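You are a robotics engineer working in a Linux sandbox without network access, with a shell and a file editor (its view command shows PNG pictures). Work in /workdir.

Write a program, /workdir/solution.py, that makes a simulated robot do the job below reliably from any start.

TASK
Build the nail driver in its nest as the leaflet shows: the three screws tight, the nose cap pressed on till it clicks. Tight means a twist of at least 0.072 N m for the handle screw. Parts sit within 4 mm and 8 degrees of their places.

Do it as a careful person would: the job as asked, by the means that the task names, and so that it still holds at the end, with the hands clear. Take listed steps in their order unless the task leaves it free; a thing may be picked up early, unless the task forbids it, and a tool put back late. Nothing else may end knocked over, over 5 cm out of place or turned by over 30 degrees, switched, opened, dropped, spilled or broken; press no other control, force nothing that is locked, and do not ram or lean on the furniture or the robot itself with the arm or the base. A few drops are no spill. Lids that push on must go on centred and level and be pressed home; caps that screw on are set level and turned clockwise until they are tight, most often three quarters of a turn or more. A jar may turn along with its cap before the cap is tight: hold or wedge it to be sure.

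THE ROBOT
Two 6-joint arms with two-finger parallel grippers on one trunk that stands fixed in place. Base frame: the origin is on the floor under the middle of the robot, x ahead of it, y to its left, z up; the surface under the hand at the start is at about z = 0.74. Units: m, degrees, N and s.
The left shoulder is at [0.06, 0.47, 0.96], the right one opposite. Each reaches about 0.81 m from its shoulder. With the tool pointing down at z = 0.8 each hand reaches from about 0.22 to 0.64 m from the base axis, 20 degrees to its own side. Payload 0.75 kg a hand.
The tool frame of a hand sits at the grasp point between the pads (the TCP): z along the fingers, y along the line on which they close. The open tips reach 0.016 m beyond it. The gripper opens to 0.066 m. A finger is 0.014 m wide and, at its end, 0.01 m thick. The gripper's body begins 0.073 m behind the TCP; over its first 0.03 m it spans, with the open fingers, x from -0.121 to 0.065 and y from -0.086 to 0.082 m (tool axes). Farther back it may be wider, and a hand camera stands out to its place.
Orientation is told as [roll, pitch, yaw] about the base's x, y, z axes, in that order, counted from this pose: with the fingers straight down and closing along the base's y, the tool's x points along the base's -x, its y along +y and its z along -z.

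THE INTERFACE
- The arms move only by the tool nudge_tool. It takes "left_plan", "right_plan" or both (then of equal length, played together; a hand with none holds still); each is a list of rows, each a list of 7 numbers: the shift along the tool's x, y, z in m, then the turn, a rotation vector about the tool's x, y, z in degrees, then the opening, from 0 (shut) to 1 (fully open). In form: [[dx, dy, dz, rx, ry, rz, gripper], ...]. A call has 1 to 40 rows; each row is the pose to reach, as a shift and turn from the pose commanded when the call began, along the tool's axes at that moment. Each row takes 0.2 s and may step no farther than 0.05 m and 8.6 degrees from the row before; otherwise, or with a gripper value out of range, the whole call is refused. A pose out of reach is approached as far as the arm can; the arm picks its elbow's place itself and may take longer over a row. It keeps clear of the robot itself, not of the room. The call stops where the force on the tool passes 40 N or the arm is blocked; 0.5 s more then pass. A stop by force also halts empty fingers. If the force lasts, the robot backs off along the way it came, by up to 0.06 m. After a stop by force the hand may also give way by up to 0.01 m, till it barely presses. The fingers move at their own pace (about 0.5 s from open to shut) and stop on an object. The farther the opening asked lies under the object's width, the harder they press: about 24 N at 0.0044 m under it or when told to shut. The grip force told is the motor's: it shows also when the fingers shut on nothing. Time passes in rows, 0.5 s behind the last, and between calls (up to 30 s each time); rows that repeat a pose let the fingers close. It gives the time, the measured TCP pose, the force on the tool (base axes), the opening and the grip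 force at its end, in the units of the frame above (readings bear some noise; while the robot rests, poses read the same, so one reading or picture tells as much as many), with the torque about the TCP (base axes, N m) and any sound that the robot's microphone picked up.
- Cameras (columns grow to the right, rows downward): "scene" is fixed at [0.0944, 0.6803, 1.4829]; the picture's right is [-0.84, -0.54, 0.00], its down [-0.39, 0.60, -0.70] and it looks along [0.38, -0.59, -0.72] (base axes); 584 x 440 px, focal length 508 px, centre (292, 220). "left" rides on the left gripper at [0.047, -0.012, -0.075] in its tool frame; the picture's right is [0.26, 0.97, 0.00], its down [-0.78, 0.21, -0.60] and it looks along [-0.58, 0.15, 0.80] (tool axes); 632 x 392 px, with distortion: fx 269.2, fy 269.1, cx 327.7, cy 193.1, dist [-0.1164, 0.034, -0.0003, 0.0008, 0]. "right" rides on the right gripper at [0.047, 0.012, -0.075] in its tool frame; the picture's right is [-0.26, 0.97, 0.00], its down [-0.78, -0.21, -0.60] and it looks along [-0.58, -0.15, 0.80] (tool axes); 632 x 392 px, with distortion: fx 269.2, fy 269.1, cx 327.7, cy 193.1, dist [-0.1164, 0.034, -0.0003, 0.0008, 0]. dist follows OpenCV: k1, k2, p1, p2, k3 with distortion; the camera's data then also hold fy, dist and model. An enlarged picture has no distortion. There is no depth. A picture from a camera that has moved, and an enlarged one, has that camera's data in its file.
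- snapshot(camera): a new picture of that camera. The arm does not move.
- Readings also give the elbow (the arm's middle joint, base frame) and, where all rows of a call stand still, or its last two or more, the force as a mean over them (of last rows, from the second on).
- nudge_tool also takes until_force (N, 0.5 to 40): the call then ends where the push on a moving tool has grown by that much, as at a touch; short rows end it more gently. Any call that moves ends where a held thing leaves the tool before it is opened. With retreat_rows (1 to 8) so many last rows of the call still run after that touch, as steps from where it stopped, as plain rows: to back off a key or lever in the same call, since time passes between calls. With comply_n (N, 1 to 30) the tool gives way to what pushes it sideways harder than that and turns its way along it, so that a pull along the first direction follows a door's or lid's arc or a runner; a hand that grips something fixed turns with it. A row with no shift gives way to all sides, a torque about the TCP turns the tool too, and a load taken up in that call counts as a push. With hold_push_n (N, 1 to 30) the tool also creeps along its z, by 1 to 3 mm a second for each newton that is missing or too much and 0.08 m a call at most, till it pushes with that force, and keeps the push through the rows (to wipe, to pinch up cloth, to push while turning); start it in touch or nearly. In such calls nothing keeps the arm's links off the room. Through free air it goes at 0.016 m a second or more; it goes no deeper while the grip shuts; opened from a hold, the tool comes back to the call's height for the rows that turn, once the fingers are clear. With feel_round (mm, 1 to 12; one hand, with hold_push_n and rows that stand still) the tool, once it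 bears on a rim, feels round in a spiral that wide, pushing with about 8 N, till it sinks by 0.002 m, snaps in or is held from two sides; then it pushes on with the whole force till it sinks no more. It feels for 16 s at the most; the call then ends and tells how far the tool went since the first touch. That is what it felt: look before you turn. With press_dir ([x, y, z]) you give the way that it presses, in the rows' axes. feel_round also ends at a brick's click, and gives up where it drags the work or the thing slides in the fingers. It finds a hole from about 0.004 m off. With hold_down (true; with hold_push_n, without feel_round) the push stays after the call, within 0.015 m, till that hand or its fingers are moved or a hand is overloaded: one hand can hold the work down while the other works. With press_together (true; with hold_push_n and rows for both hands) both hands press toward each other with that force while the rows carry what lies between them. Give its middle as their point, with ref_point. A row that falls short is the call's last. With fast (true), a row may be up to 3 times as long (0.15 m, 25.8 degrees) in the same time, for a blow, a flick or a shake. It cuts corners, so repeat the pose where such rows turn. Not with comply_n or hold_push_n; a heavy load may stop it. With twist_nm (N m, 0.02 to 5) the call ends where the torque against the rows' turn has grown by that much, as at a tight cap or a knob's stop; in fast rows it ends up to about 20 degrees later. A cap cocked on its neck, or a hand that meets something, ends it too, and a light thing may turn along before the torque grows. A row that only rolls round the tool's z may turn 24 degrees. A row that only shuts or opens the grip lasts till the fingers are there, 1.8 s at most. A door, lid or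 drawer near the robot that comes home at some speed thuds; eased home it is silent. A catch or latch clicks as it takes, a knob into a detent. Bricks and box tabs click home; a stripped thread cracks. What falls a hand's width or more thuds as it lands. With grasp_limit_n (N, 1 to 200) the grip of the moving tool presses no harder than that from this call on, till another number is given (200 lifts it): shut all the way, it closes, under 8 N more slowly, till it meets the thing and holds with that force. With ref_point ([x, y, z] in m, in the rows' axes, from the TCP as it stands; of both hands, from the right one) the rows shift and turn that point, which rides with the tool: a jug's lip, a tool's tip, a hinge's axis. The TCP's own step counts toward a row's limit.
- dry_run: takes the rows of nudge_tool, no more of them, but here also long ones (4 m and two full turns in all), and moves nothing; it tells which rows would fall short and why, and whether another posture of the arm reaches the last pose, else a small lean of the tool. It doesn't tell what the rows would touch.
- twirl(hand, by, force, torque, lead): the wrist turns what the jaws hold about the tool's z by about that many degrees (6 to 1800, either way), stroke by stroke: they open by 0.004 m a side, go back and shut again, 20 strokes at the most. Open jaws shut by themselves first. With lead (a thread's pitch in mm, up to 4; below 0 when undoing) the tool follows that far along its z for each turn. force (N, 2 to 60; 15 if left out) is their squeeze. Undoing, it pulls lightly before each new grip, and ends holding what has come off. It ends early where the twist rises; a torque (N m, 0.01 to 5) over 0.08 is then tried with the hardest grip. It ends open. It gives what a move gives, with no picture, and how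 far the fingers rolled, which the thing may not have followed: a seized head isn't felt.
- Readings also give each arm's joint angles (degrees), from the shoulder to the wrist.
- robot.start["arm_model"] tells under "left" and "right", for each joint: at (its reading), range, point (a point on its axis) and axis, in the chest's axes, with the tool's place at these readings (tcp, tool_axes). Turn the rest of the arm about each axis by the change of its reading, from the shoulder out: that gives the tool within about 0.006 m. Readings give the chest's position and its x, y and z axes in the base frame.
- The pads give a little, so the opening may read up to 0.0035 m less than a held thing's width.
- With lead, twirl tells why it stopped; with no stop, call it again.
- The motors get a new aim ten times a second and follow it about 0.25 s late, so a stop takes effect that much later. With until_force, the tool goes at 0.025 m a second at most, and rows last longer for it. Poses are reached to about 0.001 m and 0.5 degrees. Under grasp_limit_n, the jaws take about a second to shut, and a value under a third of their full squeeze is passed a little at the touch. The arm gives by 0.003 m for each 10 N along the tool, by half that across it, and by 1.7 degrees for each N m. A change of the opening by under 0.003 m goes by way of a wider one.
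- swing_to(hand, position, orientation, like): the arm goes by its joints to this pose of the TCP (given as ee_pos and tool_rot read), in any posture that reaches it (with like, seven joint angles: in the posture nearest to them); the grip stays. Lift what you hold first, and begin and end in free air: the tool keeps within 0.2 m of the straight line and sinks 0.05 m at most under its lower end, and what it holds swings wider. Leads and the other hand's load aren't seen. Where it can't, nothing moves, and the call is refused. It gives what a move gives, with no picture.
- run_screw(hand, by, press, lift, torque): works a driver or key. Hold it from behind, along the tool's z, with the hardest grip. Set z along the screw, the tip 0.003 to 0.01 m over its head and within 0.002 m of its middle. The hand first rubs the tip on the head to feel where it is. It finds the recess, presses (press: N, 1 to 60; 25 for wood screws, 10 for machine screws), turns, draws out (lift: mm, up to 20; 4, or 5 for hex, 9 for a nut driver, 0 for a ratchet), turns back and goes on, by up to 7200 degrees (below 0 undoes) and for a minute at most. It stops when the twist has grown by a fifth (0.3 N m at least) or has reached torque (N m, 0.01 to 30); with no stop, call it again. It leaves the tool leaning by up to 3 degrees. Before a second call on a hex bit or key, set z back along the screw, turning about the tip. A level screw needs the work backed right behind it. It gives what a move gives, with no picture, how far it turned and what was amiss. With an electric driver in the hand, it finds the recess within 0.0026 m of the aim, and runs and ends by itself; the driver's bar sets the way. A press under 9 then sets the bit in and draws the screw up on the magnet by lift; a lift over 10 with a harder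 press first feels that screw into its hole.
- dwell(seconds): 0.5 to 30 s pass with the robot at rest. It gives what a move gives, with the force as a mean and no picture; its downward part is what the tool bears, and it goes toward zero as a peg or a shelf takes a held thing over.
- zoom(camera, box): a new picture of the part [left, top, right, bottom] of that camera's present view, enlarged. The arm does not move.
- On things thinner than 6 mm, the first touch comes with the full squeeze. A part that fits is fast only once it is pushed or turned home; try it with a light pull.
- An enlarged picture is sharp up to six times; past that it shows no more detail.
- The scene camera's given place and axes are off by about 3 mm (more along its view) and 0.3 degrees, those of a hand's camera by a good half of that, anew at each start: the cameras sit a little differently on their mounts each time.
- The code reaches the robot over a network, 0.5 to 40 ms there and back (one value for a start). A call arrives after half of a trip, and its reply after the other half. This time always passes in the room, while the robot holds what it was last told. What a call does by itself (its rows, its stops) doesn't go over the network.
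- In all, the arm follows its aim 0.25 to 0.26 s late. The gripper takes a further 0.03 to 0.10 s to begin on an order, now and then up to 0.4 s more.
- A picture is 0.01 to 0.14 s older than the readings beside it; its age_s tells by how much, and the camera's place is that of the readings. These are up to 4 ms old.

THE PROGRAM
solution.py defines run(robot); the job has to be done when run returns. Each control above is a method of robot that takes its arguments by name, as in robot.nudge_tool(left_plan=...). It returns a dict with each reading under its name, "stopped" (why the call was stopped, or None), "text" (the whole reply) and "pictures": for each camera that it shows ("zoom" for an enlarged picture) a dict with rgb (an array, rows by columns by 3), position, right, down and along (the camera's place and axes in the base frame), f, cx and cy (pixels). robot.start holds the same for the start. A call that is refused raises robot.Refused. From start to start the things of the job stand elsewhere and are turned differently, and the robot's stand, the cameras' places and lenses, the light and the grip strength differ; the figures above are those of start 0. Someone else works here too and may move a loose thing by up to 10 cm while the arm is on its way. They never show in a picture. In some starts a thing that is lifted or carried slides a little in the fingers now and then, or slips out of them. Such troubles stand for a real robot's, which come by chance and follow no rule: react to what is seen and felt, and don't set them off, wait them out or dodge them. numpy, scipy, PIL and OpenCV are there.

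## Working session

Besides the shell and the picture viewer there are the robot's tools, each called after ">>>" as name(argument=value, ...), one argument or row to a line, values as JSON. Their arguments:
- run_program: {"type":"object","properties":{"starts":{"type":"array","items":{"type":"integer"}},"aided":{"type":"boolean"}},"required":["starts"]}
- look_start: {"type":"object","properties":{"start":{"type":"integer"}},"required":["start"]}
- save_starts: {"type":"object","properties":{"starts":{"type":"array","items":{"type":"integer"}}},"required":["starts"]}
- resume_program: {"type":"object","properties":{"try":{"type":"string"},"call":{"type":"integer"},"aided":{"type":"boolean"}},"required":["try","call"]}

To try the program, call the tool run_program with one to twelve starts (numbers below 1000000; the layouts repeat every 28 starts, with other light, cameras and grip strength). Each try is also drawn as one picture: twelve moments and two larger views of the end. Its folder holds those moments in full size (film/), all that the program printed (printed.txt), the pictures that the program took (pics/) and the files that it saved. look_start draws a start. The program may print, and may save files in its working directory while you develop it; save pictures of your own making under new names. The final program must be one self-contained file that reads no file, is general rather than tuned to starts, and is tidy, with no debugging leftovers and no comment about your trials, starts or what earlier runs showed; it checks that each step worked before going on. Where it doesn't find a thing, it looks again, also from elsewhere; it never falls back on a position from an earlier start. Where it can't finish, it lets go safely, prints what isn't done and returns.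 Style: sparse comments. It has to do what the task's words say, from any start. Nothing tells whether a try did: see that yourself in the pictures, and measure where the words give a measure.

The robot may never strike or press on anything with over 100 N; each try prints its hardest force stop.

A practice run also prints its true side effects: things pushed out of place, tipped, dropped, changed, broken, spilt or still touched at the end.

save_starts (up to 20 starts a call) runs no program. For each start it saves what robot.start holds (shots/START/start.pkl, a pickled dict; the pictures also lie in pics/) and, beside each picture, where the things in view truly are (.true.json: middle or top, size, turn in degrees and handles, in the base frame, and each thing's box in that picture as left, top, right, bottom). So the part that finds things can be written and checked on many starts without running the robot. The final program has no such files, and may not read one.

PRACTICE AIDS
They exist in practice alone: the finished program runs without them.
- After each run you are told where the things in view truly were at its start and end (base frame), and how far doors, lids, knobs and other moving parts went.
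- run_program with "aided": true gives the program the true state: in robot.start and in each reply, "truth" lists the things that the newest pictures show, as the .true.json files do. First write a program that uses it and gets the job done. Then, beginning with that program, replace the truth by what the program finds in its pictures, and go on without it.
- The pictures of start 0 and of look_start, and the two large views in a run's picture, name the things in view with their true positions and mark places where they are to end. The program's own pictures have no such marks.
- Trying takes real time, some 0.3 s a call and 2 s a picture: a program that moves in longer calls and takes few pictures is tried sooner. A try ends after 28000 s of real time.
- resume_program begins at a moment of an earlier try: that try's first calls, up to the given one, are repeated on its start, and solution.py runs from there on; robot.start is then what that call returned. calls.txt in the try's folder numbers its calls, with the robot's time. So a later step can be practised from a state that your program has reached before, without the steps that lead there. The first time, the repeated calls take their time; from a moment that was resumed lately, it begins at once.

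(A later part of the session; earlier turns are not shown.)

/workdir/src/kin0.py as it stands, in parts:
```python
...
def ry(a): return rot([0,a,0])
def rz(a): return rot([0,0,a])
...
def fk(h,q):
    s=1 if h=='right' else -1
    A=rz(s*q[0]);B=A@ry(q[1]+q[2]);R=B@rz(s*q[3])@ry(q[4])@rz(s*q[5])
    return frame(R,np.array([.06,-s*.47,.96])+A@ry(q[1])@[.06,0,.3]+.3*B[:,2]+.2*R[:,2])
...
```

```bash
cd /workdir; cat src/a_geom.py src/b_shape.py src/c_view.py src/kin0.py
```

```text
"""Builds the nail driver in its nest, guided by the hand cameras."""
import itertools

import cv2
import numpy as np
from scipy.spatial import ConvexHull
from scipy.spatial.transform import Rotation

MM = 0.001
DEG = np.pi / 180
TABLE = 0.74
PLATE = 0.006
X, Y, Z = np.eye(3)
inv = np.linalg.inv
norm = np.linalg.norm


class Failed(Exception):
    """A step did not work."""


# ---------------------------------------------------------------- geometry

def rot(v):
    return cv2.Rodrigues(np.asarray(v, float))[0]


def rotvec(R):
    return Rotation.from_matrix(R).as_rotvec()


def frame(R=np.eye(3), p=(0, 0, 0)):
    T = np.eye(4)
    T[:3, :3], T[:3, 3] = R, p
    return T


def shift(x=0.0, y=0.0, z=0.0):
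    """A shift given in mm."""
    return frame(p=np.array([x, y, z]) * MM)


def turn(axis, degrees):
    return frame(rot(np.asarray(axis) * degrees * DEG))


def flat(x, y, z, yaw):
    return frame(rot(Z * yaw), (x, y, z))


def twist(d):
    return frame(rot(d[3:]), d[:3])


def untwist(T):
    return np.r_[T[:3, 3], rotvec(T[:3, :3])]


def apply(T, P):
    return np.asarray(P) @ T[:3, :3].T + T[:3, 3]


def unit(v):
    return v / (norm(v, axis=-1, keepdims=True) + 1e-12)


def heading(T):
    return np.arctan2(T[1, 0], T[0, 0])


def angle(a, b):
    return np.arccos(np.clip(unit(a) @ unit(b), -1, 1)) / DEG


def spread(move, tilt):
    """Covariance of a pose from its deviations in mm and degrees."""
    return np.diag(np.r_[np.ones(3) * move * MM, np.ones(3) * tilt * DEG] ** 2 + 1e-14)


def carried(T, cov):
    """The covariance of a pose's error, as felt in a frame T that rides with it."""
    R, A = T[:3, :3].T, np.zeros((6, 6))
    A[:3, :3] = A[3:, 3:] = R
    A[:3, 3:] = R @ np.cross(np.eye(3), T[:3, 3]).T
    return A @ cov @ A.T


# ---------------------------------------------------------------- shapes (in mm)

# How a thing's edge shows: weights on log RGB that fall on going outward. ANY: any contrast.
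ANY, LIGHT, DARK = (0, 0, 0), (.3, .5, .2), (-.3, -.5, -.2)
GREY, GOLD, RED, GREEN = (-1.5, 0, 1.5), (.6, .4, -1), (1, -.7, -.3), (-1, 1, 0)


class Solid:
    """A convex body."""

    def __init__(self, corners, look=None):
        self.corners = np.asarray(corners, float) * MM
        self.planes = np.unique(ConvexHull(self.corners).equations.round(7), axis=0)
        self.look = look

    def hides(self, eye, P, margin):
        normals, offsets = self.planes[:, :3], self.planes[:, 3] - margin
        start, slope = normals @ eye + offsets, (P - eye) @ normals.T
        t = -start / np.where(abs(slope) < 1e-12, 1e-12, slope)
        enter = np.where(slope < 0, t, 0).max(axis=1)
        return enter < np.minimum(np.where(slope >= 0, t, 1).min(axis=1), 1)

    def distance(self, P):
        return (P @ self.planes[:, :3].T + self.planes[:, 3]).max(axis=-1)


class Rim:
    """An edge line; it runs anticlockwise round its face, seen from outside."""

    def __init__(self, points, facing=Z, look=ANY, closed=True):
        points = np.asarray(points, float) * MM
        self.points = np.vstack([points, points[:1]]) if closed else points
        self.facing, self.look = np.asarray(facing, float), look


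class Shape:
    def __init__(self, solids=(), rims=()):
        self.solids, self.rims = list(solids), list(rims)
        self.corners = np.vstack([s.corners for s in self.solids] + [r.points for r in self.rims])

    def hides(self, eye, P, margin):
        return np.any([s.hides(eye, P, margin) for s in self.solids], axis=0)

    def edges(self, T, step):
        """Visible edge points, their directions and looks, with the shape at T before a camera."""
        eye = inv(T)[:3, 3]
        lines = [(r.points, r.look) for r in self.rims if (eye - r.points[0]) @ r.facing > 0]
        for s in self.solids:
            seen = apply(T, s.corners)
            if s.look and seen[:, 2].min() > 0.01:
                ring = cv2.convexHull(np.float32(seen[:, :2] / seen[:, 2:]), clockwise=True,
                                      returnPoints=False)[:, 0]
                lines.append((s.corners[np.r_[ring, ring[0]]], s.look))
        rows = [np.zeros((0, 9))]
        for line, look in lines:
            parts = np.diff(line, axis=0)
            ends = np.cumsum(norm(parts, axis=1))
            at = np.arange(step / 2, ends[-1], step)
            k = np.searchsorted(ends, at)
            along = unit(parts[k])
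            rows.append(np.c_[line[k + 1] - along * (ends[k] - at)[:, None], along, np.tile(look, (len(k), 1))])
        rows = np.vstack(rows)
        return rows[~self.hides(eye, rows[:, :3], -0.2 * MM)] if self.solids else rows


def circle(centre, radius, axis=Z, n=24):
    a = np.arange(n)[:, None] * 2 * np.pi / n
    u = unit(np.cross(axis, (0.6, 0.8, 0.01)))
    return np.asarray(centre) + radius * (np.cos(a) * u + np.sin(a) * np.cross(axis, u))


def lathe(profile, look=None, axis=X, at=(0, 0, 0)):
    return Solid(np.vstack([circle(at + s * axis, r, axis) for s, r in profile]), look)


def block(xs, ys, zs, look=None):
    return Solid(list(itertools.product(xs, ys, zs)), look)


def level(points, z):
    return np.c_[points, np.full(len(points), z)]


def rounded(corners):
    """An outline from (x, y, corner radius) rows."""
    corners, out = np.array(corners, float), []
    for before, (*at, r), after in zip(np.roll(corners, 1, 0), corners, np.roll(corners, -1, 0)):
        u, v = unit(before[:2] - at), unit(after[:2] - at)
        for a in np.linspace(0, np.pi / 2, 6 if r else 1):
            out.append(at + r * (u * (1 - np.sin(a)) + v * (1 - np.cos(a))))
    return np.array(out)


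# ---------------------------------------------------------------- pictures

class View:
    """An undistorted picture, the camera's believed pose and what is known to block its sight."""

    def __init__(self, picture, pose, blockers=()):
        self.rgb = np.ascontiguousarray(picture['rgb'])
        self.soft = cv2.GaussianBlur(self.rgb.astype(np.float32), (0, 0), 0.7) + 10
        self.f, self.centre = picture['f'], np.array([picture['cx'], picture['cy']]) - 0.5
        self.size = np.array(self.rgb.shape[1::-1])
        self.pose = pose
        self.blockers = [(shape, inv(pose) @ T) for shape, T in blockers]

    def pixels(self, P):
        """Pixels of points given in the camera's frame."""
        return self.centre + self.f * P[..., :2] / np.maximum(P[..., 2:], 1e-3)

    def project(self, P):
        return self.pixels(apply(inv(self.pose), P))

    def on_level(self, pixel, z):
        ray = np.r_[(pixel - self.centre) / self.f, 1] @ self.pose[:3, :3].T
        return self.pose[:3, 3] + ray * (z - self.pose[2, 3]) / ray[2]

    def sample(self, pixels):
        pixels = np.float32(pixels)
        return cv2.remap(self.soft, pixels[..., 0], pixels[..., 1], cv2.INTER_LINEAR, borderMode=cv2.BORDER_REPLICATE)

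    def free(self, P, margin=0.7 * MM):
        """Which points of the camera's frame are in the picture and not blocked."""
        uv = self.pixels(P)
        ok = (P[:, 2] > 0.02) & (uv > 2).all(axis=1) & (uv < self.size - 3).all(axis=1)
        for shape, T in self.blockers:
            back = inv(T)
            ok &= ~shape.hides(back[:3, 3], apply(back, P), margin)
        return ok

    def edges(self, shape, T, gap=5):
        """Edge points of the shape at T (camera's frame), their pixels, outward normals and looks."""
        depth = np.clip(apply(T, shape.corners)[:, 2].mean(), 0.07, 3)
        rows = shape.edges(T, gap * depth / self.f)
        rows = rows[self.free(apply(T, rows[:, :3]))]
        uv = self.pixels(apply(T, rows[:, :3]))
        along = unit(self.pixels(apply(T, rows[:, :3] + 1e-4 * rows[:, 3:6])) - uv)
        return rows[:, :3], uv, np.c_[-along[:, 1], along[:, 0]], rows[:, 6:]

    def strength(self, uv, normals, looks, offsets):
        """How well an edge shows at each offset along each normal."""
        at = uv[:, None] + offsets[..., None] * normals[:, None]
        inner, outer = self.sample(at - normals[:, None]), self.sample(at + normals[:, None])
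        fall, light = np.log(inner / outer), (inner + outer).sum(axis=2)
        shown = np.where(looks.any(axis=1)[:, None], np.einsum('nkc,nc->nk', fall, looks), 0.5 * norm(fall, axis=2))
        return shown * light / light.mean(axis=1, keepdims=True)

    def fit(self, shape, pose, cov, reach=8, start=None):
        """Fits the shape's edges, with `pose` and `cov` as the prior.

        Gives the pose, its covariance and the share of the edges that were found.
        """
        prior, weight = inv(self.pose) @ pose, inv(cov)
        T = prior if start is None else inv(self.pose) @ start
        for wide in np.geomspace(reach, 2.5, 6):
            P, uv, normals, looks = self.edges(shape, T)
            if len(P) < 8:
                return pose, cov, 0.0
            offsets = np.arange(-np.ceil(wide) - 1, np.ceil(wide) + 1.1, 0.5)
            s = self.strength(uv, normals, looks, offsets)
            before, peak, after = s[:, :-2], s[:, 1:-1], s[:, 2:]
            merit = np.sqrt(np.maximum(peak, 0)) * (peak >= before) * (peak > after)
            pick = np.arange(len(P)), np.argmax(merit * np.exp(-(offsets[1:-1] / wide) ** 2), axis=1)
            bend = np.maximum(2 * peak[pick] - before[pick] - after[pick], 1e-6)
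            found = offsets[1:-1][pick[1]] + np.clip(0.25 * (after[pick] - before[pick]) / bend, -.5, .5)
            trust = np.clip((merit[pick] ** 2 - 0.02) / 0.08, 0, 1)
            goal = uv + found[:, None] * normals
            for _ in range(4):
                seen = apply(T, P)
                miss = np.sum((goal - self.pixels(seen)) * normals, axis=1)
                slope = np.c_[normals, -np.sum(normals * seen[:, :2], axis=1) / seen[:, 2]] * self.f / seen[:, 2:]
                slope = slope @ T[:3, :3]
                J = np.c_[slope, np.cross(P, slope)]
                w = trust / (1 + (miss / (0.3 * wide)) ** 2) ** 2 / max(2.0, len(P) / 60)
                info = weight + J.T @ (w[:, None] * J)
                T = T @ twist(np.linalg.solve(info, J.T @ (w * miss) - weight @ untwist(inv(prior) @ T)))
        return self.pose @ T, inv(info), float(np.mean(trust * (abs(miss) < 1.3)))

    def search(self, shape, poses, reach):
        """Slides each pose across the picture by up to `reach` pixels: (score, pose), best first."""
        blur = max(1.0, reach / 25)
        small = np.log(cv2.resize(self.soft, None, fx=1 / blur, fy=1 / blur, interpolation=cv2.INTER_AREA))
        n = int(reach / blur)
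        pad = ((n + 1, n + 1), (n + 1, n + 1), (0, 0))
        slopes = np.stack([np.pad(g, pad) for g in np.gradient(cv2.GaussianBlur(small, (0, 0), 0.8))[1::-1]], 2)
        results = []
        for pose in poses:
            T = inv(self.pose) @ pose
            _, uv, normals, looks = self.edges(shape, T, 3 * blur)
            score = np.zeros((2 * n + 1, 2 * n + 1))
            for (u, v), normal, look in zip(np.int32((uv + 0.5) / blur) + 1, normals, looks):
                fall = -np.float32(normal) @ slopes[v:v + 2 * n + 1, u:u + 2 * n + 1]
                score += np.tanh((fall @ np.float32(look) if look.any() else 0.5 * norm(fall, axis=2)) / 0.04)
            v, u = np.unravel_index(np.argmax(score), score.shape)
            middle = apply(T, shape.corners).mean(axis=0)
            T[:2, 3] += np.array([u - n, v - n]) * blur * middle[2] / self.f
            results.append((score.max() / (len(uv) + 10), self.pose @ T))
        return sorted(results, key=lambda r: -r[0])

import numpy as np, cv2, pickle
def rot(v): return cv2.Rodrigues(np.asarray(v,float))[0]
def rx(a): return rot([a,0,0])
def ry(a): return rot([0,a,0])
def rz(a): return rot([0,0,a])
from scipy.spatial.transform import Rotation as Rot
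def rotvec(R): return Rot.from_matrix(R).as_rotvec()
def frame(R=np.eye(3),p=(0,0,0)):
    T=np.eye(4);T[:3,:3]=R;T[:3,3]=p;return T
inv=np.linalg.inv
R0=np.diag([-1.,1,-1])
UP=np.hypot(.06,.3);BEND=np.arctan2(.06,.3)
def fk(h,q):
    s=1 if h=='right' else -1
    A=rz(s*q[0]);B=A@ry(q[1]+q[2]);R=B@rz(s*q[3])@ry(q[4])@rz(s*q[5])
    return frame(R,np.array([.06,-s*.47,.96])+A@ry(q[1])@[.06,0,.3]+.3*B[:,2]+.2*R[:,2])
def ik(h,T):
    s=1 if h=='right' else -1
    w=T[:3,3]-.2*T[:3,2]-[.06,-s*.47,.96];d=np.linalg.norm(w)
    if d>.604: return None
    e=np.arccos((d*d-UP*UP-.09)/(.6*UP));a=np.arctan2(w[1],w[0])
    q2=np.arccos(w[2]/d)-np.arctan2(.3*np.sin(e),UP+.3*np.cos(e))-BEND;q3=e+BEND
    M=(rz(a)@ry(q2+q3)).T@T[:3,:3]
    return np.array([s*a,q2,q3,s*np.arctan2(M[1,2],M[0,2]),np.arccos(M[2,2]),s*np.arctan2(M[2,1],-M[2,0])])
def joints(r,h): return np.radians(np.array(r[h+'_joint angles'])[[0,1,3,4,5,6]])
```

```bash
cd /workdir; cat tools/dev.py tools/viz.py tools/mont.py; cat /tmp/t.py; cat /tmp/c.py; cat /tmp/d.py
```

```text
import sys,time,pickle,glob; sys.path.insert(0,'/workdir/tools'); sys.path.insert(0,'/workdir/src')
from viz import save,grid,ortho
from scipy.spatial import cKDTree
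for f in sorted(glob.glob('/workdir/src/[a-y]_*.py')): exec(compile(open(f).read(),f,'exec'))
np.set_printoptions(precision=2,suppress=True,linewidth=200)
U6=np.r_[[MM]*3,[DEG]*3]
def draw(v,shape,pose,col=(0,255,0),im=None,gain=None,gap=3):
    if im is None:
        gain=gain or min(2.5,130/np.median(v.rgb[...,0]))
        im=np.clip(v.rgb*float(gain),0,255).astype(np.uint8)
    _,uv,n,_=v.edges(shape,inv(v.pose)@pose,gap)
    for p in uv: im[int(round(p[1])),int(round(p[0]))]=col
    return im
def campose(p): return frame(Rotation.from_matrix(np.array([p['right'],p['down'],p['along']]).T).as_matrix(),p['position'])
def bundle(make,par,items,rounds=6,sig=2.0,wide=(4,2),fixed=()):
    """items: [view,pose,prior pose,cov,*args]; refines dict par of make(par,*args)"""
    keys=[k for k in par if k not in fixed];par=dict(par);p0=np.array([par[k] for k in keys],float)
    for w in np.geomspace(*wide,rounds):
        A=np.eye(len(keys))/sig**2;b=(p0-[par[k] for k in keys])/sig**2;gs=[];cache={}
        for it in items:
            v,T,prior,cov=it[:4];a=tuple(it[4:])
            if a not in cache: cache[a]=[make(par,*a)]+[make({**par,k:par[k]+.05},*a) for k in keys]
            S=cache[a][0]
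            T,_,g=v.fit(S,prior,cov,w,T);it[1]=T;gs.append(g);C=inv(v.pose)@T
            P,uv,n,looks=v.edges(S,C)
            if len(P)<8: continue
            off=np.arange(-w-1,w+1.01,.25);s=v.strength(uv,n,looks,off)
            k=np.argmax(np.sqrt(np.maximum(s,0))*np.exp(-(off/w/1.5)**2)*(s>=np.roll(s,1,1))*(s>np.roll(s,-1,1)),1);miss=off[k]
            wt=np.clip((s[np.arange(len(k)),k]-.02)/.08,0,1)/(1+(miss/(.5*w))**2)**2/2
            seen=apply(C,P);sl=np.c_[n,-np.sum(n*seen[:,:2],1)/seen[:,2]]*v.f/seen[:,2:]@C[:3,:3];J=np.c_[sl,np.cross(P,sl)]
            def dist(S2):
                _,u2,n2,_=v.edges(S2,C,1.5);d,i=cKDTree(np.c_[u2,8*n2]).query(np.c_[uv,8*n]);return np.where(d<3,np.sum((u2[i]-uv)*n2[i],1),np.nan)
            d0=dist(S);K=np.nan_to_num(np.array([(dist(S2)-d0)/.05 for S2 in cache[a][1:]]).T)
            K=np.clip(K,-2*v.f*MM/seen[:,2:],2*v.f*MM/seen[:,2:])
            W=inv(cov);Ip=W+J.T@(wt[:,None]*J);JK=J.T@(wt[:,None]*K);rp=J.T@(wt*miss)-W@untwist(inv(prior)@T)
            A+=K.T@(wt[:,None]*K)-JK.T@np.linalg.solve(Ip,JK);b+=K.T@(wt*miss)-JK.T@np.linalg.solve(Ip,rp)
        d=np.clip(np.linalg.solve(A,b),-1,1)
        for k,x in zip(keys,d): par[k]+=x
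        print('good %.3f step %.2f'%(np.mean(gs),abs(d).max()))
    print(' '.join('%s=%.2f(%.2f)'%(k,par[k],s) for k,s in zip(keys,np.sqrt(np.diag(inv(A))))))
    return par
import numpy as np, cv2, pickle, json
def proj(pic,P):
    d=np.asarray(P,float)-pic['position']; z=d@pic['along']
    x=d@pic['right']/z; y=d@pic['down']/z
    if 'dist' in pic and pic['dist'] is not None:
        k1,k2,p1,p2,k3=pic['dist']; r=x*x+y*y; s=1+k1*r+k2*r*r+k3*r**3
        x,y=x*s+2*p1*x*y+p2*(r+2*x*x), y*s+p1*(r+2*y*y)+2*p2*x*y
    return np.stack([pic['cx']+pic['f']*x,pic['cy']+pic.get('fy',pic['f'])*y],-1)
def ortho(pic,o,ex,ey,xr,yr,s=6,grid=10,gain=1.0,off=0.5):
    xs=np.arange(xr[0]*s,xr[1]*s)/s; ys=np.arange(yr[1]*s,yr[0]*s,-1)/s
    X,Y=np.meshgrid(xs,ys)
    P=np.array(o)+(X[...,None]*np.array(ex)+Y[...,None]*np.array(ey))/1000
    uv=(proj(pic,P)-off).astype(np.float32)
    im=cv2.remap(np.ascontiguousarray(pic['rgb']),uv[...,0],uv[...,1],cv2.INTER_CUBIC)
    im=np.clip(im.astype(float)*gain,0,255).astype(np.uint8)
    if grid:
        ov=im.copy()
        for x in range(int(np.ceil(xr[0]/grid))*grid,int(xr[1]),grid):
            u=int((x-xr[0])*s); cv2.line(ov,(u,0),(u,im.shape[0]),(0,255,255),1); cv2.putText(im,str(x),(u+2,12),0,0.4,(255,255,0),1);cv2.putText(ov,str(x),(u+2,12),0,0.4,(255,255,0),1)
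        for y in range(int(np.ceil(yr[0]/grid))*grid,int(yr[1]),grid):
            v=int((yr[1]-y)*s); cv2.line(ov,(0,v),(im.shape[1],v),(0,255,255),1); cv2.putText(im,str(y),(2,v-2),0,0.4,(255,255,0),1);cv2.putText(ov,str(y),(2,v-2),0,0.4,(255,255,0),1)
        im=cv2.addWeighted(im,.7,ov,.3,0)
    return im
def flat(pic,o,yaw,xr,yr,**k):
    a=np.radians(yaw); return ortho(pic,o,[np.cos(a),np.sin(a),0],[-np.sin(a),np.cos(a),0],xr,yr,**k)
def save(f,*ims,vert=False):
    if vert:
        W=max(i.shape[1] for i in ims); im=np.vstack([np.pad(i,((0,0),(0,W-i.shape[1]),(0,0))) for i in ims])
    else:
        H=max(i.shape[0] for i in ims); im=np.hstack([np.pad(i,((0,H-i.shape[0]),(0,0),(0,0))) for i in ims])
    cv2.imwrite(f,im[...,::-1])
def grid(f,ims,cols=3):
    H=max(i.shape[0] for i in ims);W=max(i.shape[1] for i in ims)
    ims=[np.pad(i,((0,H-i.shape[0]),(0,W-i.shape[1]),(0,0))) for i in ims]
    while len(ims)%cols and len(ims)>cols: ims.append(np.zeros_like(ims[0]))
    cv2.imwrite(f,np.vstack([np.hstack(ims[k:k+cols]) for k in range(0,len(ims),cols)])[...,::-1])
import sys
from PIL import Image, ImageDraw
def mont(files,out,cols=3,scale=1.0):
    ims=[Image.open(f).convert('RGB') for f in files]
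    ims=[i.resize((int(i.width*scale),int(i.height*scale)),Image.LANCZOS) if scale!=1 else i for i in ims]
    W=max(i.width for i in ims);H=max(i.height for i in ims)
    rows=(len(ims)+cols-1)//cols
    o=Image.new('RGB',(W*min(cols,len(ims)),H*rows))
    for k,i in enumerate(ims):
        ImageDraw.Draw(i).text((3,3),files[k].split('/')[-1],fill=(255,255,0))
        o.paste(i,((k%cols)*W,(k//cols)*H))
    o.save(out)
if __name__=='__main__':
    mont(sys.argv[4:],sys.argv[1],int(sys.argv[2]),float(sys.argv[3]))
def run(robot):
    np.set_printoptions(precision=2,suppress=True,linewidth=200)
    h='right'
    robot.swing_to(hand=h,position=[0.42,-0.03,0.87],orientation=[0,0,0])
    def show(t,r):
        q=joints(r,h)
        print(t,np.degrees(q),r[h+'_ft_force'],r[h+'_moment'],(np.array(r[h+'_ee_pos'])-fk(h,q)[:3,3])*1e3,r['time'])
    for k in range(3): show('dwell',robot.dwell(seconds=2))
    for name,row in(('zero',[0,0,0,0,0,0,1]),('0.02',[0.00002,0,0,0,0,0,1]),('0.2',[0,0,0.0002,0,0,0,1]),('0.6',[0,0,0.0006,0,0,0,1]),('rot',[0,0,0,0,0,0.05,1])):
        for k in range(7):
            show(name,robot.nudge_tool(right_plan=[[v*(-1)**k for v in row[:6]]+[1]]))
    for k in range(6):
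        show('swing',robot.swing_to(hand=h,position=[0.42,-0.03,0.87+0.0002*k],orientation=[0,0,0]))
exec(open('/workdir/tools/dev.py').read())
import kin0
def make(p):
    PINS=[(-5.4,0),(p['a'],p['t']),(p['b'],p['t']),(155.4,p['f']),(155.4,-p['f']),(p['c'],-p['t']),(p['g1'],p['gy']),(p['g2'],p['gy'])]
    return Shape([block((p['x0'],p['x1']),(p['y0'],p['y1']),(-p['th'],p['top']),GREY)]+[lathe([(0,p['r']),(p['h1'],p['r']),(p['h2'],p['r2'])],DARK,Z,np.r_[q,0]) for q in PINS])
par=dict(a=30,b=120,t=25.4,f=14.5,c=85,g1=3.6,g2=46.4,gy=-86,x0=-17,x1=202.7,y0=-121.8,y1=36.3,th=5,top=-.5,r=5,h1=7.5,h2=12,r2=2.5)
NEST=make(par);items=[];meta=[]
for s in(0,6):
  H,log,views=pickle.load(open(f'runs/008_start{s}/log.pkl','rb'))
  N=flat(*H,-np.pi/2)
  for h,q,qc,pic,p,r in views:
    v=View(pic,campose(pic));cov=carried(inv(v.pose)@N,spread(15,5))
    res=v.search(NEST,[N@shift(90,-40)@turn(Z,a)@shift(-90,40) for a in(-6,-3,0,3,6)],60)
    T,c,g=v.fit(NEST,N,cov,12,res[0][1]);T,c,g=v.fit(NEST,N,cov,6,T)
    if g>.4: items.append([v,T,N,cov]);meta.append((s,h,q,qc))
print(len(items))
par=bundle(make,par,items[::2],5)
out=[];NEST=make(par)
for (v,T,N,cov),m in zip(items,meta):
    T,c,g=v.fit(NEST,N,cov,4,T);out.append((*m,inv(v.pose)@T,c,g,N))
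pickle.dump(out,open('/tmp/poses.pkl','wb'))
exec(open('/workdir/tools/dev.py').read())
import kin0
from scipy.optimize import least_squares
D=pickle.load(open('/tmp/poses.pkl','rb'))
def mount(h):
    s=1 if h=='right' else -1
    return frame(Rotation.from_matrix(np.array([[-s*.2562,.9666,0],[-.7756,-s*.2058,-.5966],[-.5767,-s*.1527,.8025]]).T).as_matrix(),[.0471,s*.0126,-.0746])
def grav(h,q):
    sg=1 if h=='right' else -1;T=kin0.fk(h,q);A=kin0.rz(sg*q[0]);B=A@kin0.ry(q[1]+q[2]);z=T[:3,2]
    u=(A@kin0.ry(q[1])@[.2,0,1])@A[:,0];f=B[:,2]@A[:,0];t=z@A[:,0];g=np.cross(z,-Z)
    return np.array([0,.5*u+.35*f+.15*t,.7*f+.3*t,sg*g@B[:,2],g@(B@kin0.rz(sg*q[3]))[:,1],0])
for s in(0,6):
  for h in('left','right'):
    L=[d for d in D if d[0]==s and d[1]==h]
    def res(x,mode,raw=False):
        out=[]
        for _,_,q,qc,C,cov,g,N in L:
            dq=x[:6]*DEG+(x[15:21]*DEG*grav(h,q) if mode>0 else 0)+(x[21:27]*DEG*np.tanh((qc-q+[0,.026,.005,0,0,0])/.002) if mode>1 else 0)
            T=kin0.fk(h,q+dq)@shift(*x[6:9])@twist(np.r_[0,0,0,x[9:12]*DEG])@mount(h)
            if mode>2: T=twist(np.r_[0,0,0,x[27:30]*DEG])@T
            Nw=N@shift(x[12],x[13],x[14])
            e=untwist(inv(T@C)@Nw)
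            if raw: out.append(untwist(inv(T)@Nw@inv(C))/U6)
            else: out.append(np.linalg.solve(np.linalg.cholesky(cov*4+carried(C,spread(.4,.08))),e))
        return np.array(out) if raw else np.r_[np.ravel(out),x[:6]/5,x[6:9]/3,x[9:12]/.5,x[12:15]/[1,1,.3],x[15:21]/3,x[21:27]/.5,x[27:]/1]
    for mode in(0,1,2):
        r=least_squares(res,np.zeros(30),args=(mode,),loss='soft_l1');x=r.x
        e=res(x,mode,True)
        print(s,h,mode,'cost %.0f'%r.cost,'mad',np.median(abs(e),0)*1.48,'| off',x[:6],'cam',x[6:12],'nest',x[12:15],'sag',x[16:20] if mode else '','play',x[21:27] if mode>1 else '')
```

View /workdir/start0/pics/000_scene.png

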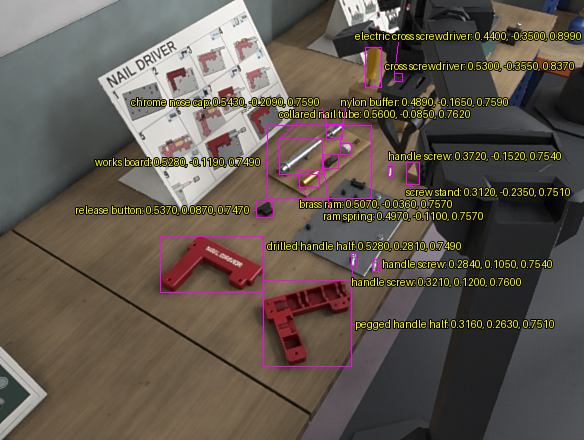

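View /workdir/start0/pics/000_right.png

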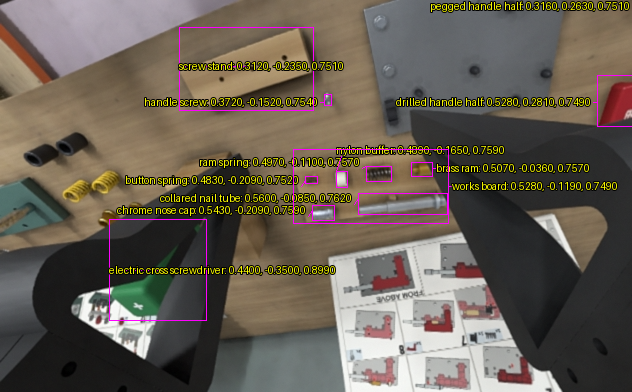

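```bash
cd /workdir; ls pics start0 start0/pics; ls runs/005_start5 runs/005_start5/pics; cat shots/0/pics/000_scene.true.json | head -c 3000; ls /tmp/*.py /tmp/*.png | head -80
```

```text
pics:

start0:
pics

start0/pics:
000_left.json
000_left.png
000_right.json
000_right.png
000_scene.json
000_scene.png
runs/005_start5:
calls.txt
film
film.png
log.pkl
pics
printed.txt
solution.py

runs/005_start5/pics:
000_left.json
000_left.png
000_right.json
000_right.png
000_scene.json
000_scene.png
006_scene.json
006_scene.png
007_zoom.json
007_zoom.png
008_zoom.json
008_zoom.png
009_zoom.json
009_zoom.png
010_zoom.json
010_zoom.png
011_zoom.json
011_zoom.png
012_zoom.json
012_zoom.png
013_zoom.json
013_zoom.png
014_zoom.json
014_zoom.png
{"time_s": 0.0, "things": [{"name": "pegged handle half", "centre": [0.316, 0.263, 0.751], "size": [0.15, 0.125, 0.022], "yaw": -130.0, "tilt": 0, "foot_top_z": [0.74, 0.762], "box": [263, 280, 351, 366]}, {"name": "collared nail tube", "centre": [0.56, -0.085, 0.762], "size": [0.026, 0.026, 0.135], "yaw": -8.0, "tilt": 90, "foot_top_z": [0.746, 0.778], "box": [279, 139, 322, 174]}, {"name": "brass ram", "centre": [0.507, -0.036, 0.757], "size": [0.018, 0.018, 0.053], "yaw": -8.0, "tilt": 90, "foot_top_z": [0.747, 0.767], "box": [299, 170, 319, 187]}, {"name": "ram spring", "centre": [0.497, -0.11, 0.757], "size": [0.018, 0.018, 0.036], "yaw": -8.0, "tilt": 90, "foot_top_z": [0.747, 0.766], "box": [323, 154, 338, 168]}, {"name": "nylon buffer", "centre": [0.489, -0.165, 0.759], "size": [0.022, 0.022, 0.014], "yaw": -8.0, "tilt": 90, "foot_top_z": [0.747, 0.771], "box": [340, 143, 351, 154]}, {"name": "release button", "centre": [0.537, 0.087, 0.747], "size": [0.024, 0.032, 0.014], "yaw": 162.0, "tilt": 0, "foot_top_z": [0.74, 0.754], "box": [256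, 201, 273, 217]}, {"name": "button spring", "centre": [0.483, -0.209, 0.752], "size": [0.009, 0.009, 0.016], "yaw": -8.0, "tilt": 90, "foot_top_z": [0.747, 0.758]}, {"name": "drilled handle half", "centre": [0.528, 0.281, 0.749], "size": [0.15, 0.125, 0.017], "yaw": -180.0, "tilt": 0, "foot_top_z": [0.74, 0.757], "box": [160, 236, 263, 292]}, {"name": "handle screw", "centre": [0.321, 0.12, 0.76], "size": [0.009, 0.009, 0.029], "yaw": -27.0, "tilt": 0, "foot_top_z": [0.746, 0.775], "box": [351, 253, 356, 266]}, {"name": "handle screw", "centre": [0.284, 0.105, 0.754], "size": [0.009, 0.009, 0.029], "yaw": -112.0, "tilt": 0, "foot_top_z": [0.74, 0.769], "box": [372, 259, 378, 271]}, {"name": "handle screw", "centre": [0.372, -0.152, 0.754], "size": [0.009, 0.009, 0.029], "yaw": -112.0, "tilt": 0, "foot_top_z": [0.74, 0.769], "box": [388, 165, 393, 176]}, {"name": "chrome nose cap", "centre": [0.543, -0.209, 0.759], "size": [0.022, 0.022, 0.034], "yaw": -8.0, "tilt": 90, "foot_top_z": [0.747, 0.771], "box": [326, 124, 342, 139]}, {"name": "electric cross screwdriver", "centre": [0.44, -0.35, 0.899], "size": [0.042, 0.042, 0.134], "yaw": -94.0, "tilt": 0, "foot_top_z": [0.832, 0.966], "box": [394, 73, 402, 81]}, {"name": "screw stand", "centre": [0.312, -0.235, 0.751], "size": [0.15, 0.048, 0.022], "yaw": -90.0, "tilt": 0, "foot_top_z": [0.74, 0.762], "box": [406, 162, 419, 184]}, {"name": "cross screwdriver", "centre": [0.53, -0.355, 0.837], "size": [0.031, 0.027, 0.183], "yaw": -94.0, "tilt": 1, "foot_top_z": [0.746, 0.929], "box": [365, 47, 381, 87]}, {"name": "works board", "centre": [0.528, -0.119, 0.749], "size": [0.24, 0.112, 0.018], "yaw": -98.0, "tilt": 0, "foot_top_z": [0.74, 0.758], "box": [267, 125, 371, 198]}]}/tmp/a.py
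/tmp/b.py
/tmp/c.py
/tmp/d.py
/tmp/m.png
/tmp/sc0.png
/tmp/sc1.png
/tmp/t.py
```

```bash
cd /workdir; python3 tools/mont.py /tmp/m.png 3 1 runs/005_start5/pics/0{07,08,09,10,11,12,13,14}_zoom.png; ls runs/003_start1/pics runs/004_start0/pics
```

```text
runs/003_start1/pics:
000_left.json
000_left.png
000_right.json
000_right.png
000_scene.json
000_scene.png
001_zoom.json
001_zoom.png
002_zoom.json
002_zoom.png
003_zoom.json
003_zoom.png
004_zoom.json
004_zoom.png
005_zoom.json
005_zoom.png
006_zoom.json
006_zoom.png
007_zoom.json
007_zoom.png
008_zoom.json
008_zoom.png
009_zoom.json
009_zoom.png

runs/004_start0/pics:
000_left.json
000_left.png
000_right.json
000_right.png
000_scene.json
000_scene.png
010_zoom.json
010_zoom.png
014_zoom.json
014_zoom.png
017_zoom.json
017_zoom.png
```

View /tmp/m.png

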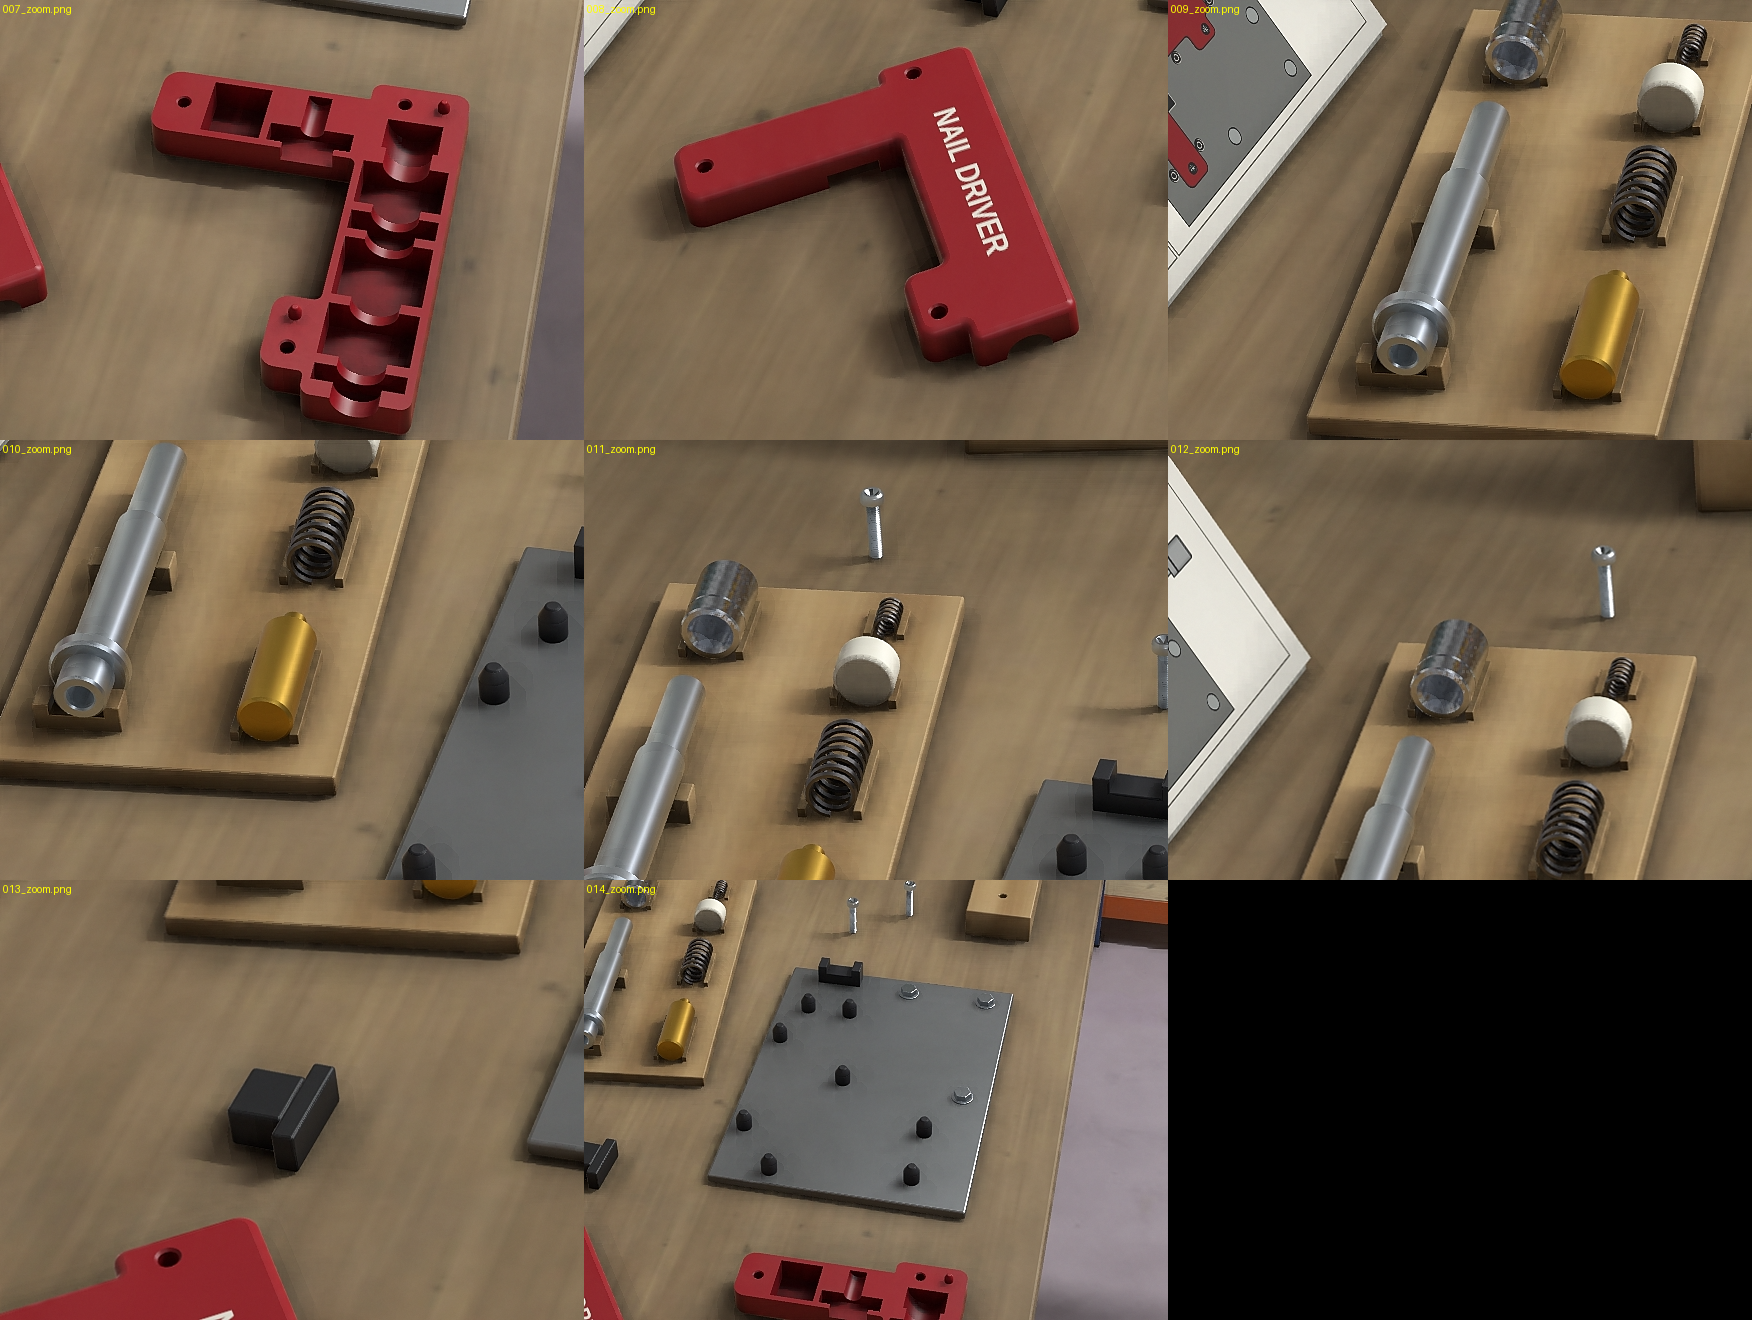

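```bash
cd /workdir; sed -n 25,200p runs/008_start0/solution.py; python3 -c "
import pickle
H,log,views=pickle.load(open('runs/008_start0/log.pkl','rb'))
print(len(log),log[0],log[1])"; sed -n 1,60p runs/007_start0/solution.py | tail -35
```

```text
def joints(r,h): return np.radians(np.array(r[h+'_joint angles'])[[0,1,3,4,5,6]])
def run(robot):
    rng=np.random.default_rng(1)
    st=[t for t in robot.start['truth'] if t['name']=='screw stand'][0]['centre']
    H=np.array([st[0]+.1,st[1]+.35,.746]); C=H+[-.04,-.09,0]
    log=[];views=[];cmd={}
    for h,s in(('left',1),('right',-1)):
        robot.swing_to(hand=h,position=[0.3,0.3*s,1.08],orientation=[0,0,0]); cmd[h]=frame(R0,[0.3,0.3*s,1.08])
    def go(h,q1,tag='',hold=0):
        q0=ik(h,cmd[h]);n=1
        while True:
            Ts=[fk(h,q0+(q1-q0)*k/n) for k in range(n+1)]
            if all(np.linalg.norm(a[:3,3]-b[:3,3])<.04 and np.linalg.norm(rotvec(a[:3,:3].T@b[:3,:3]))<.14 for a,b in zip(Ts,Ts[1:])): break
            n+=1
        rows=[[*D[:3,3],*np.degrees(rotvec(D[:3,:3])),1.0] for D in (inv(cmd[h])@T for T in Ts[1:])]
        r=robot.nudge_tool(**{h+'_plan':rows+rows[-1:]*hold}); cmd[h]=Ts[-1]
        log.append((h,tag,q1,joints(r,h),r[h+'_ft_force'],r[h+'_moment'],r['stopped'],r['text'] if 'short' in r['text'] else ''))
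        return r
    for h,s in(('left',1),('right',-1)):
        home=ik(h,cmd[h])
        k=0
        while k<24:
            R=rz(rng.uniform(-1.9,1.9)-s*.8)@R0
            R=rot(rng.normal(size=3)*[.3,.3,0])@R
            look=R@[-.62,0,.78]
            cam=C+rng.normal(size=3)*[.015,.015,0]-look*rng.uniform(.17,.3)
            T=frame(R,cam-R@[.047,0,-.075]);q=ik(h,T)
            if q is None or T[2,3]<.835 or R[2,2]>-.75 or q[2]<.55 or abs(q[5])>2.8 or q[4]>2.1 or abs(q[3])>1.3 or T[1,3]<H[1]-.27 or T[0,3]>.5: continue
            k+=1
            r=go(h,q,'big')
            z=robot.zoom(camera=h,box=[130,40,530,290])
            views.append((h,joints(r,h),q,z['pictures']['zoom'],r[h+'_ee_pos'],r[h+'_tool_rot']))
            if k%4==0:
                for j in range(8):
                    go(h,q+np.radians([.5,1.9,1,.5,.6,.6])*rng.choice([-1,1],6)*rng.uniform(.9,1.4,6),'small',hold=2*(j%2))
        go(h,home)
    pickle.dump((H,log,views),open('log.pkl','wb'))
146 ('left', 'big', array([ 1.00048929,  0.74669558,  1.10460961, -0.04908   ,  1.55151775,
        0.25280515]), array([ 0.996583  ,  0.75223691,  1.12050138, -0.04712389,  1.55508836,
        0.25307274]), [-11.6, 16.8, 0.5], [0.28, 0.31, 0.07], None, '') ('left', 'big', array([ 1.07739764,  0.54607399,  1.47791777, -0.03674798,  1.19961489,
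        0.48058923]), array([ 1.07337749,  0.60213859,  1.4556046 , -0.03665191,  1.21998515,
        0.47298423]), [8.8, -17.1, -3.5], [0.31, 0.03, -0.06], None, '')
import os, pickle, time, numpy as np
from scipy.spatial.transform import Rotation as Rot
R0=np.diag([-1.,1,-1])
def rpy(a): return Rot.from_euler('xyz',a,degrees=True).as_matrix()@R0
def run(robot):
    rng=np.random.default_rng(0)
    log=[]
    cmd={}
    r=robot.dry_run(left_plan=[[0.01,0,0,0,0,0,1]]); print(r)
    for h,s in(('left',1),('right',-1)):
        r=robot.swing_to(hand=h,position=[0.38,0.25*s,1.05],orientation=[0,0,0]); cmd[h]=(np.array([0.38,0.25*s,1.05]),rpy([0,0,0]))
        print(r['text'])
    def go(h,p,R,g=1.0,hold=0,tag=''):
        p0,Ra=cmd[h]
        d=Ra.T@(np.array(p)-p0); w=Rot.from_matrix(Ra.T@R).as_rotvec(degrees=True)
        n=max(1,int(np.ceil(max(np.linalg.norm(d)/0.03,np.linalg.norm(w)/7))))
        rows=[list(d*k/n)+list(w*k/n)+[g] for k in range(1,n+1)]
        rows+=rows[-1:]*hold
        r=robot.nudge_tool(**{h+'_plan':rows}); cmd[h]=(np.array(p),R)
        log.append((h,tag,cmd[h],{k:v for k,v in r.items() if k not in('pictures','truth')}))
    for h,s in(('left',1),('right',-1)):
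        c=np.array([0.42,0.03*s,0.85])
        go(h,c,rpy([0,0,0]))
        for ax in range(3):
            for v in list(range(1,10))+list(range(8,-10,-1))+list(range(-8,1,2)):
                e=np.zeros(3); e[ax]=v*0.0012
                go(h,c+e,rpy([0,0,0]),tag='lin%d'%ax)
        for k in range(3):
            r=robot.dwell(seconds=3); log.append((h,'dwell',cmd[h],{k:v for k,v in r.items() if k not in('pictures','truth')}))
        for k in range(40):
            go(h,c+rng.normal(size=3)*[0.05,0.05,0.01]+[0,0,0.02],rpy(rng.normal(size=3)*[8,8,30]),tag='rnd')
        go(h,[0.38,0.25*s,1.05],rpy([0,0,0]))
    pickle.dump((robot.start['arm_model'],log),open('log.pkl','wb'))
```

```bash
cd /workdir; cat > /tmp/e.py <<'E'
exec(open('/workdir/tools/dev.py').read())
import kin0
def feats(h,q):
    sg=1 if h=='right' else -1;T=kin0.fk(h,q);A=kin0.rz(sg*q[0]);B=A@kin0.ry(q[1]+q[2]);z=T[:3,2]
    u=(A@kin0.ry(q[1])@[.2,0,1])@A[:,0];f=B[:,2]@A[:,0];t=z@A[:,0];g=np.cross(z,-Z)
    return u,f,t,sg*g@B[:,2],g@(B@kin0.rz(sg*q[3]))[:,1]
for s in(0,6):
  H,log,views=pickle.load(open(f'runs/008_start{s}/log.pkl','rb'))
  for h in('left','right'):
    L=[l for l in log if l[0]==h]
    qc=np.array([l[2] for l in L]);q=np.array([l[3] for l in L]);F=np.array([feats(h,x) for x in q])
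    e=(qc-q)[1:]/DEG;dq=np.diff(q,axis=0)/DEG;F=F[1:]
    print(s,h)
    for j in range(6):
        m=abs(dq[:,j])>.35;d=np.sign(dq[m,j]);o=np.ones(m.sum());f=F[m]
        A={0:[o,d],1:[o,d,f[:,0]-.7,f[:,2],d*(f[:,0]-.7)],2:[o,d,f[:,1]-.8,f[:,2],d*f[:,2]],3:[o,d,f[:,3],d*abs(f[:,3])],4:[o,d,f[:,4],d*abs(f[:,4])],5:[o,d]}[j]
        A=np.array(A).T;c=np.linalg.lstsq(A,e[m,j],rcond=None)[0]
        print('  ',j,m.sum(),c,'rms %.2f'%np.std(e[m,j]-A@c), 'frange',F[:,1].min().round(2) if j==2 else '')
E
python3 /tmp/e.py
```

```text
0 left
   0 42 [0.02 0.16] rms 0.18 frange 
   1 53 [-1.48  1.18 -0.91  0.2   0.73] rms 0.26 frange 
   2 49 [-0.13  0.44 -0.45 -0.07 -0.05] rms 0.53 frange 0.77
   3 56 [-0.    0.18 -0.46 -0.22] rms 0.21 frange 
   4 51 [-0.04  0.31 -0.63 -0.41] rms 0.39 frange 
   5 56 [0.02 0.2 ] rms 0.36 frange 
0 right
   0 43 [0.01 0.13] rms 0.11 frange 
   1 54 [-1.38  1.13 -1.18 -0.36  0.56] rms 0.31 frange 
   2 58 [-0.29  0.47 -0.91  0.41  0.63] rms 0.53 frange 0.7
   3 46 [-0.02  0.15 -0.39  0.18] rms 0.18 frange 
   4 59 [ 0.01  0.21 -0.48 -0.27] rms 0.37 frange 
   5 48 [0.01 0.28] rms 0.21 frange 
6 left
   0 44 [0.14 0.1 ] rms 0.30 frange 
   1 49 [-1.28  1.26 -1.34 -1.    0.71] rms 0.30 frange 
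   2 50 [-0.43  0.46  0.76  0.49  0.19] rms 0.39 frange 0.76
   3 49 [ 0.04  0.13 -0.88  0.14] rms 0.23 frange 
   4 55 [-0.32  0.31  0.45 -0.27] rms 0.46 frange 
   5 62 [-0.06  0.3 ] rms 0.35 frange 
6 right
   0 56 [-0.04  0.15] rms 0.08 frange 
   1 53 [-1.55  1.21 -1.06 -0.14  0.51] rms 0.17 frange 
   2 58 [-0.25  0.37  0.16  0.93 -0.06] rms 0.25 frange 0.68
   3 47 [ 0.09  0.12 -0.46  0.22] rms 0.22 frange 
   4 50 [-0.05  0.15 -0.8   0.7 ] rms 0.23 frange 
   5 49 [0.03 0.23] rms 0.28 frange 
```

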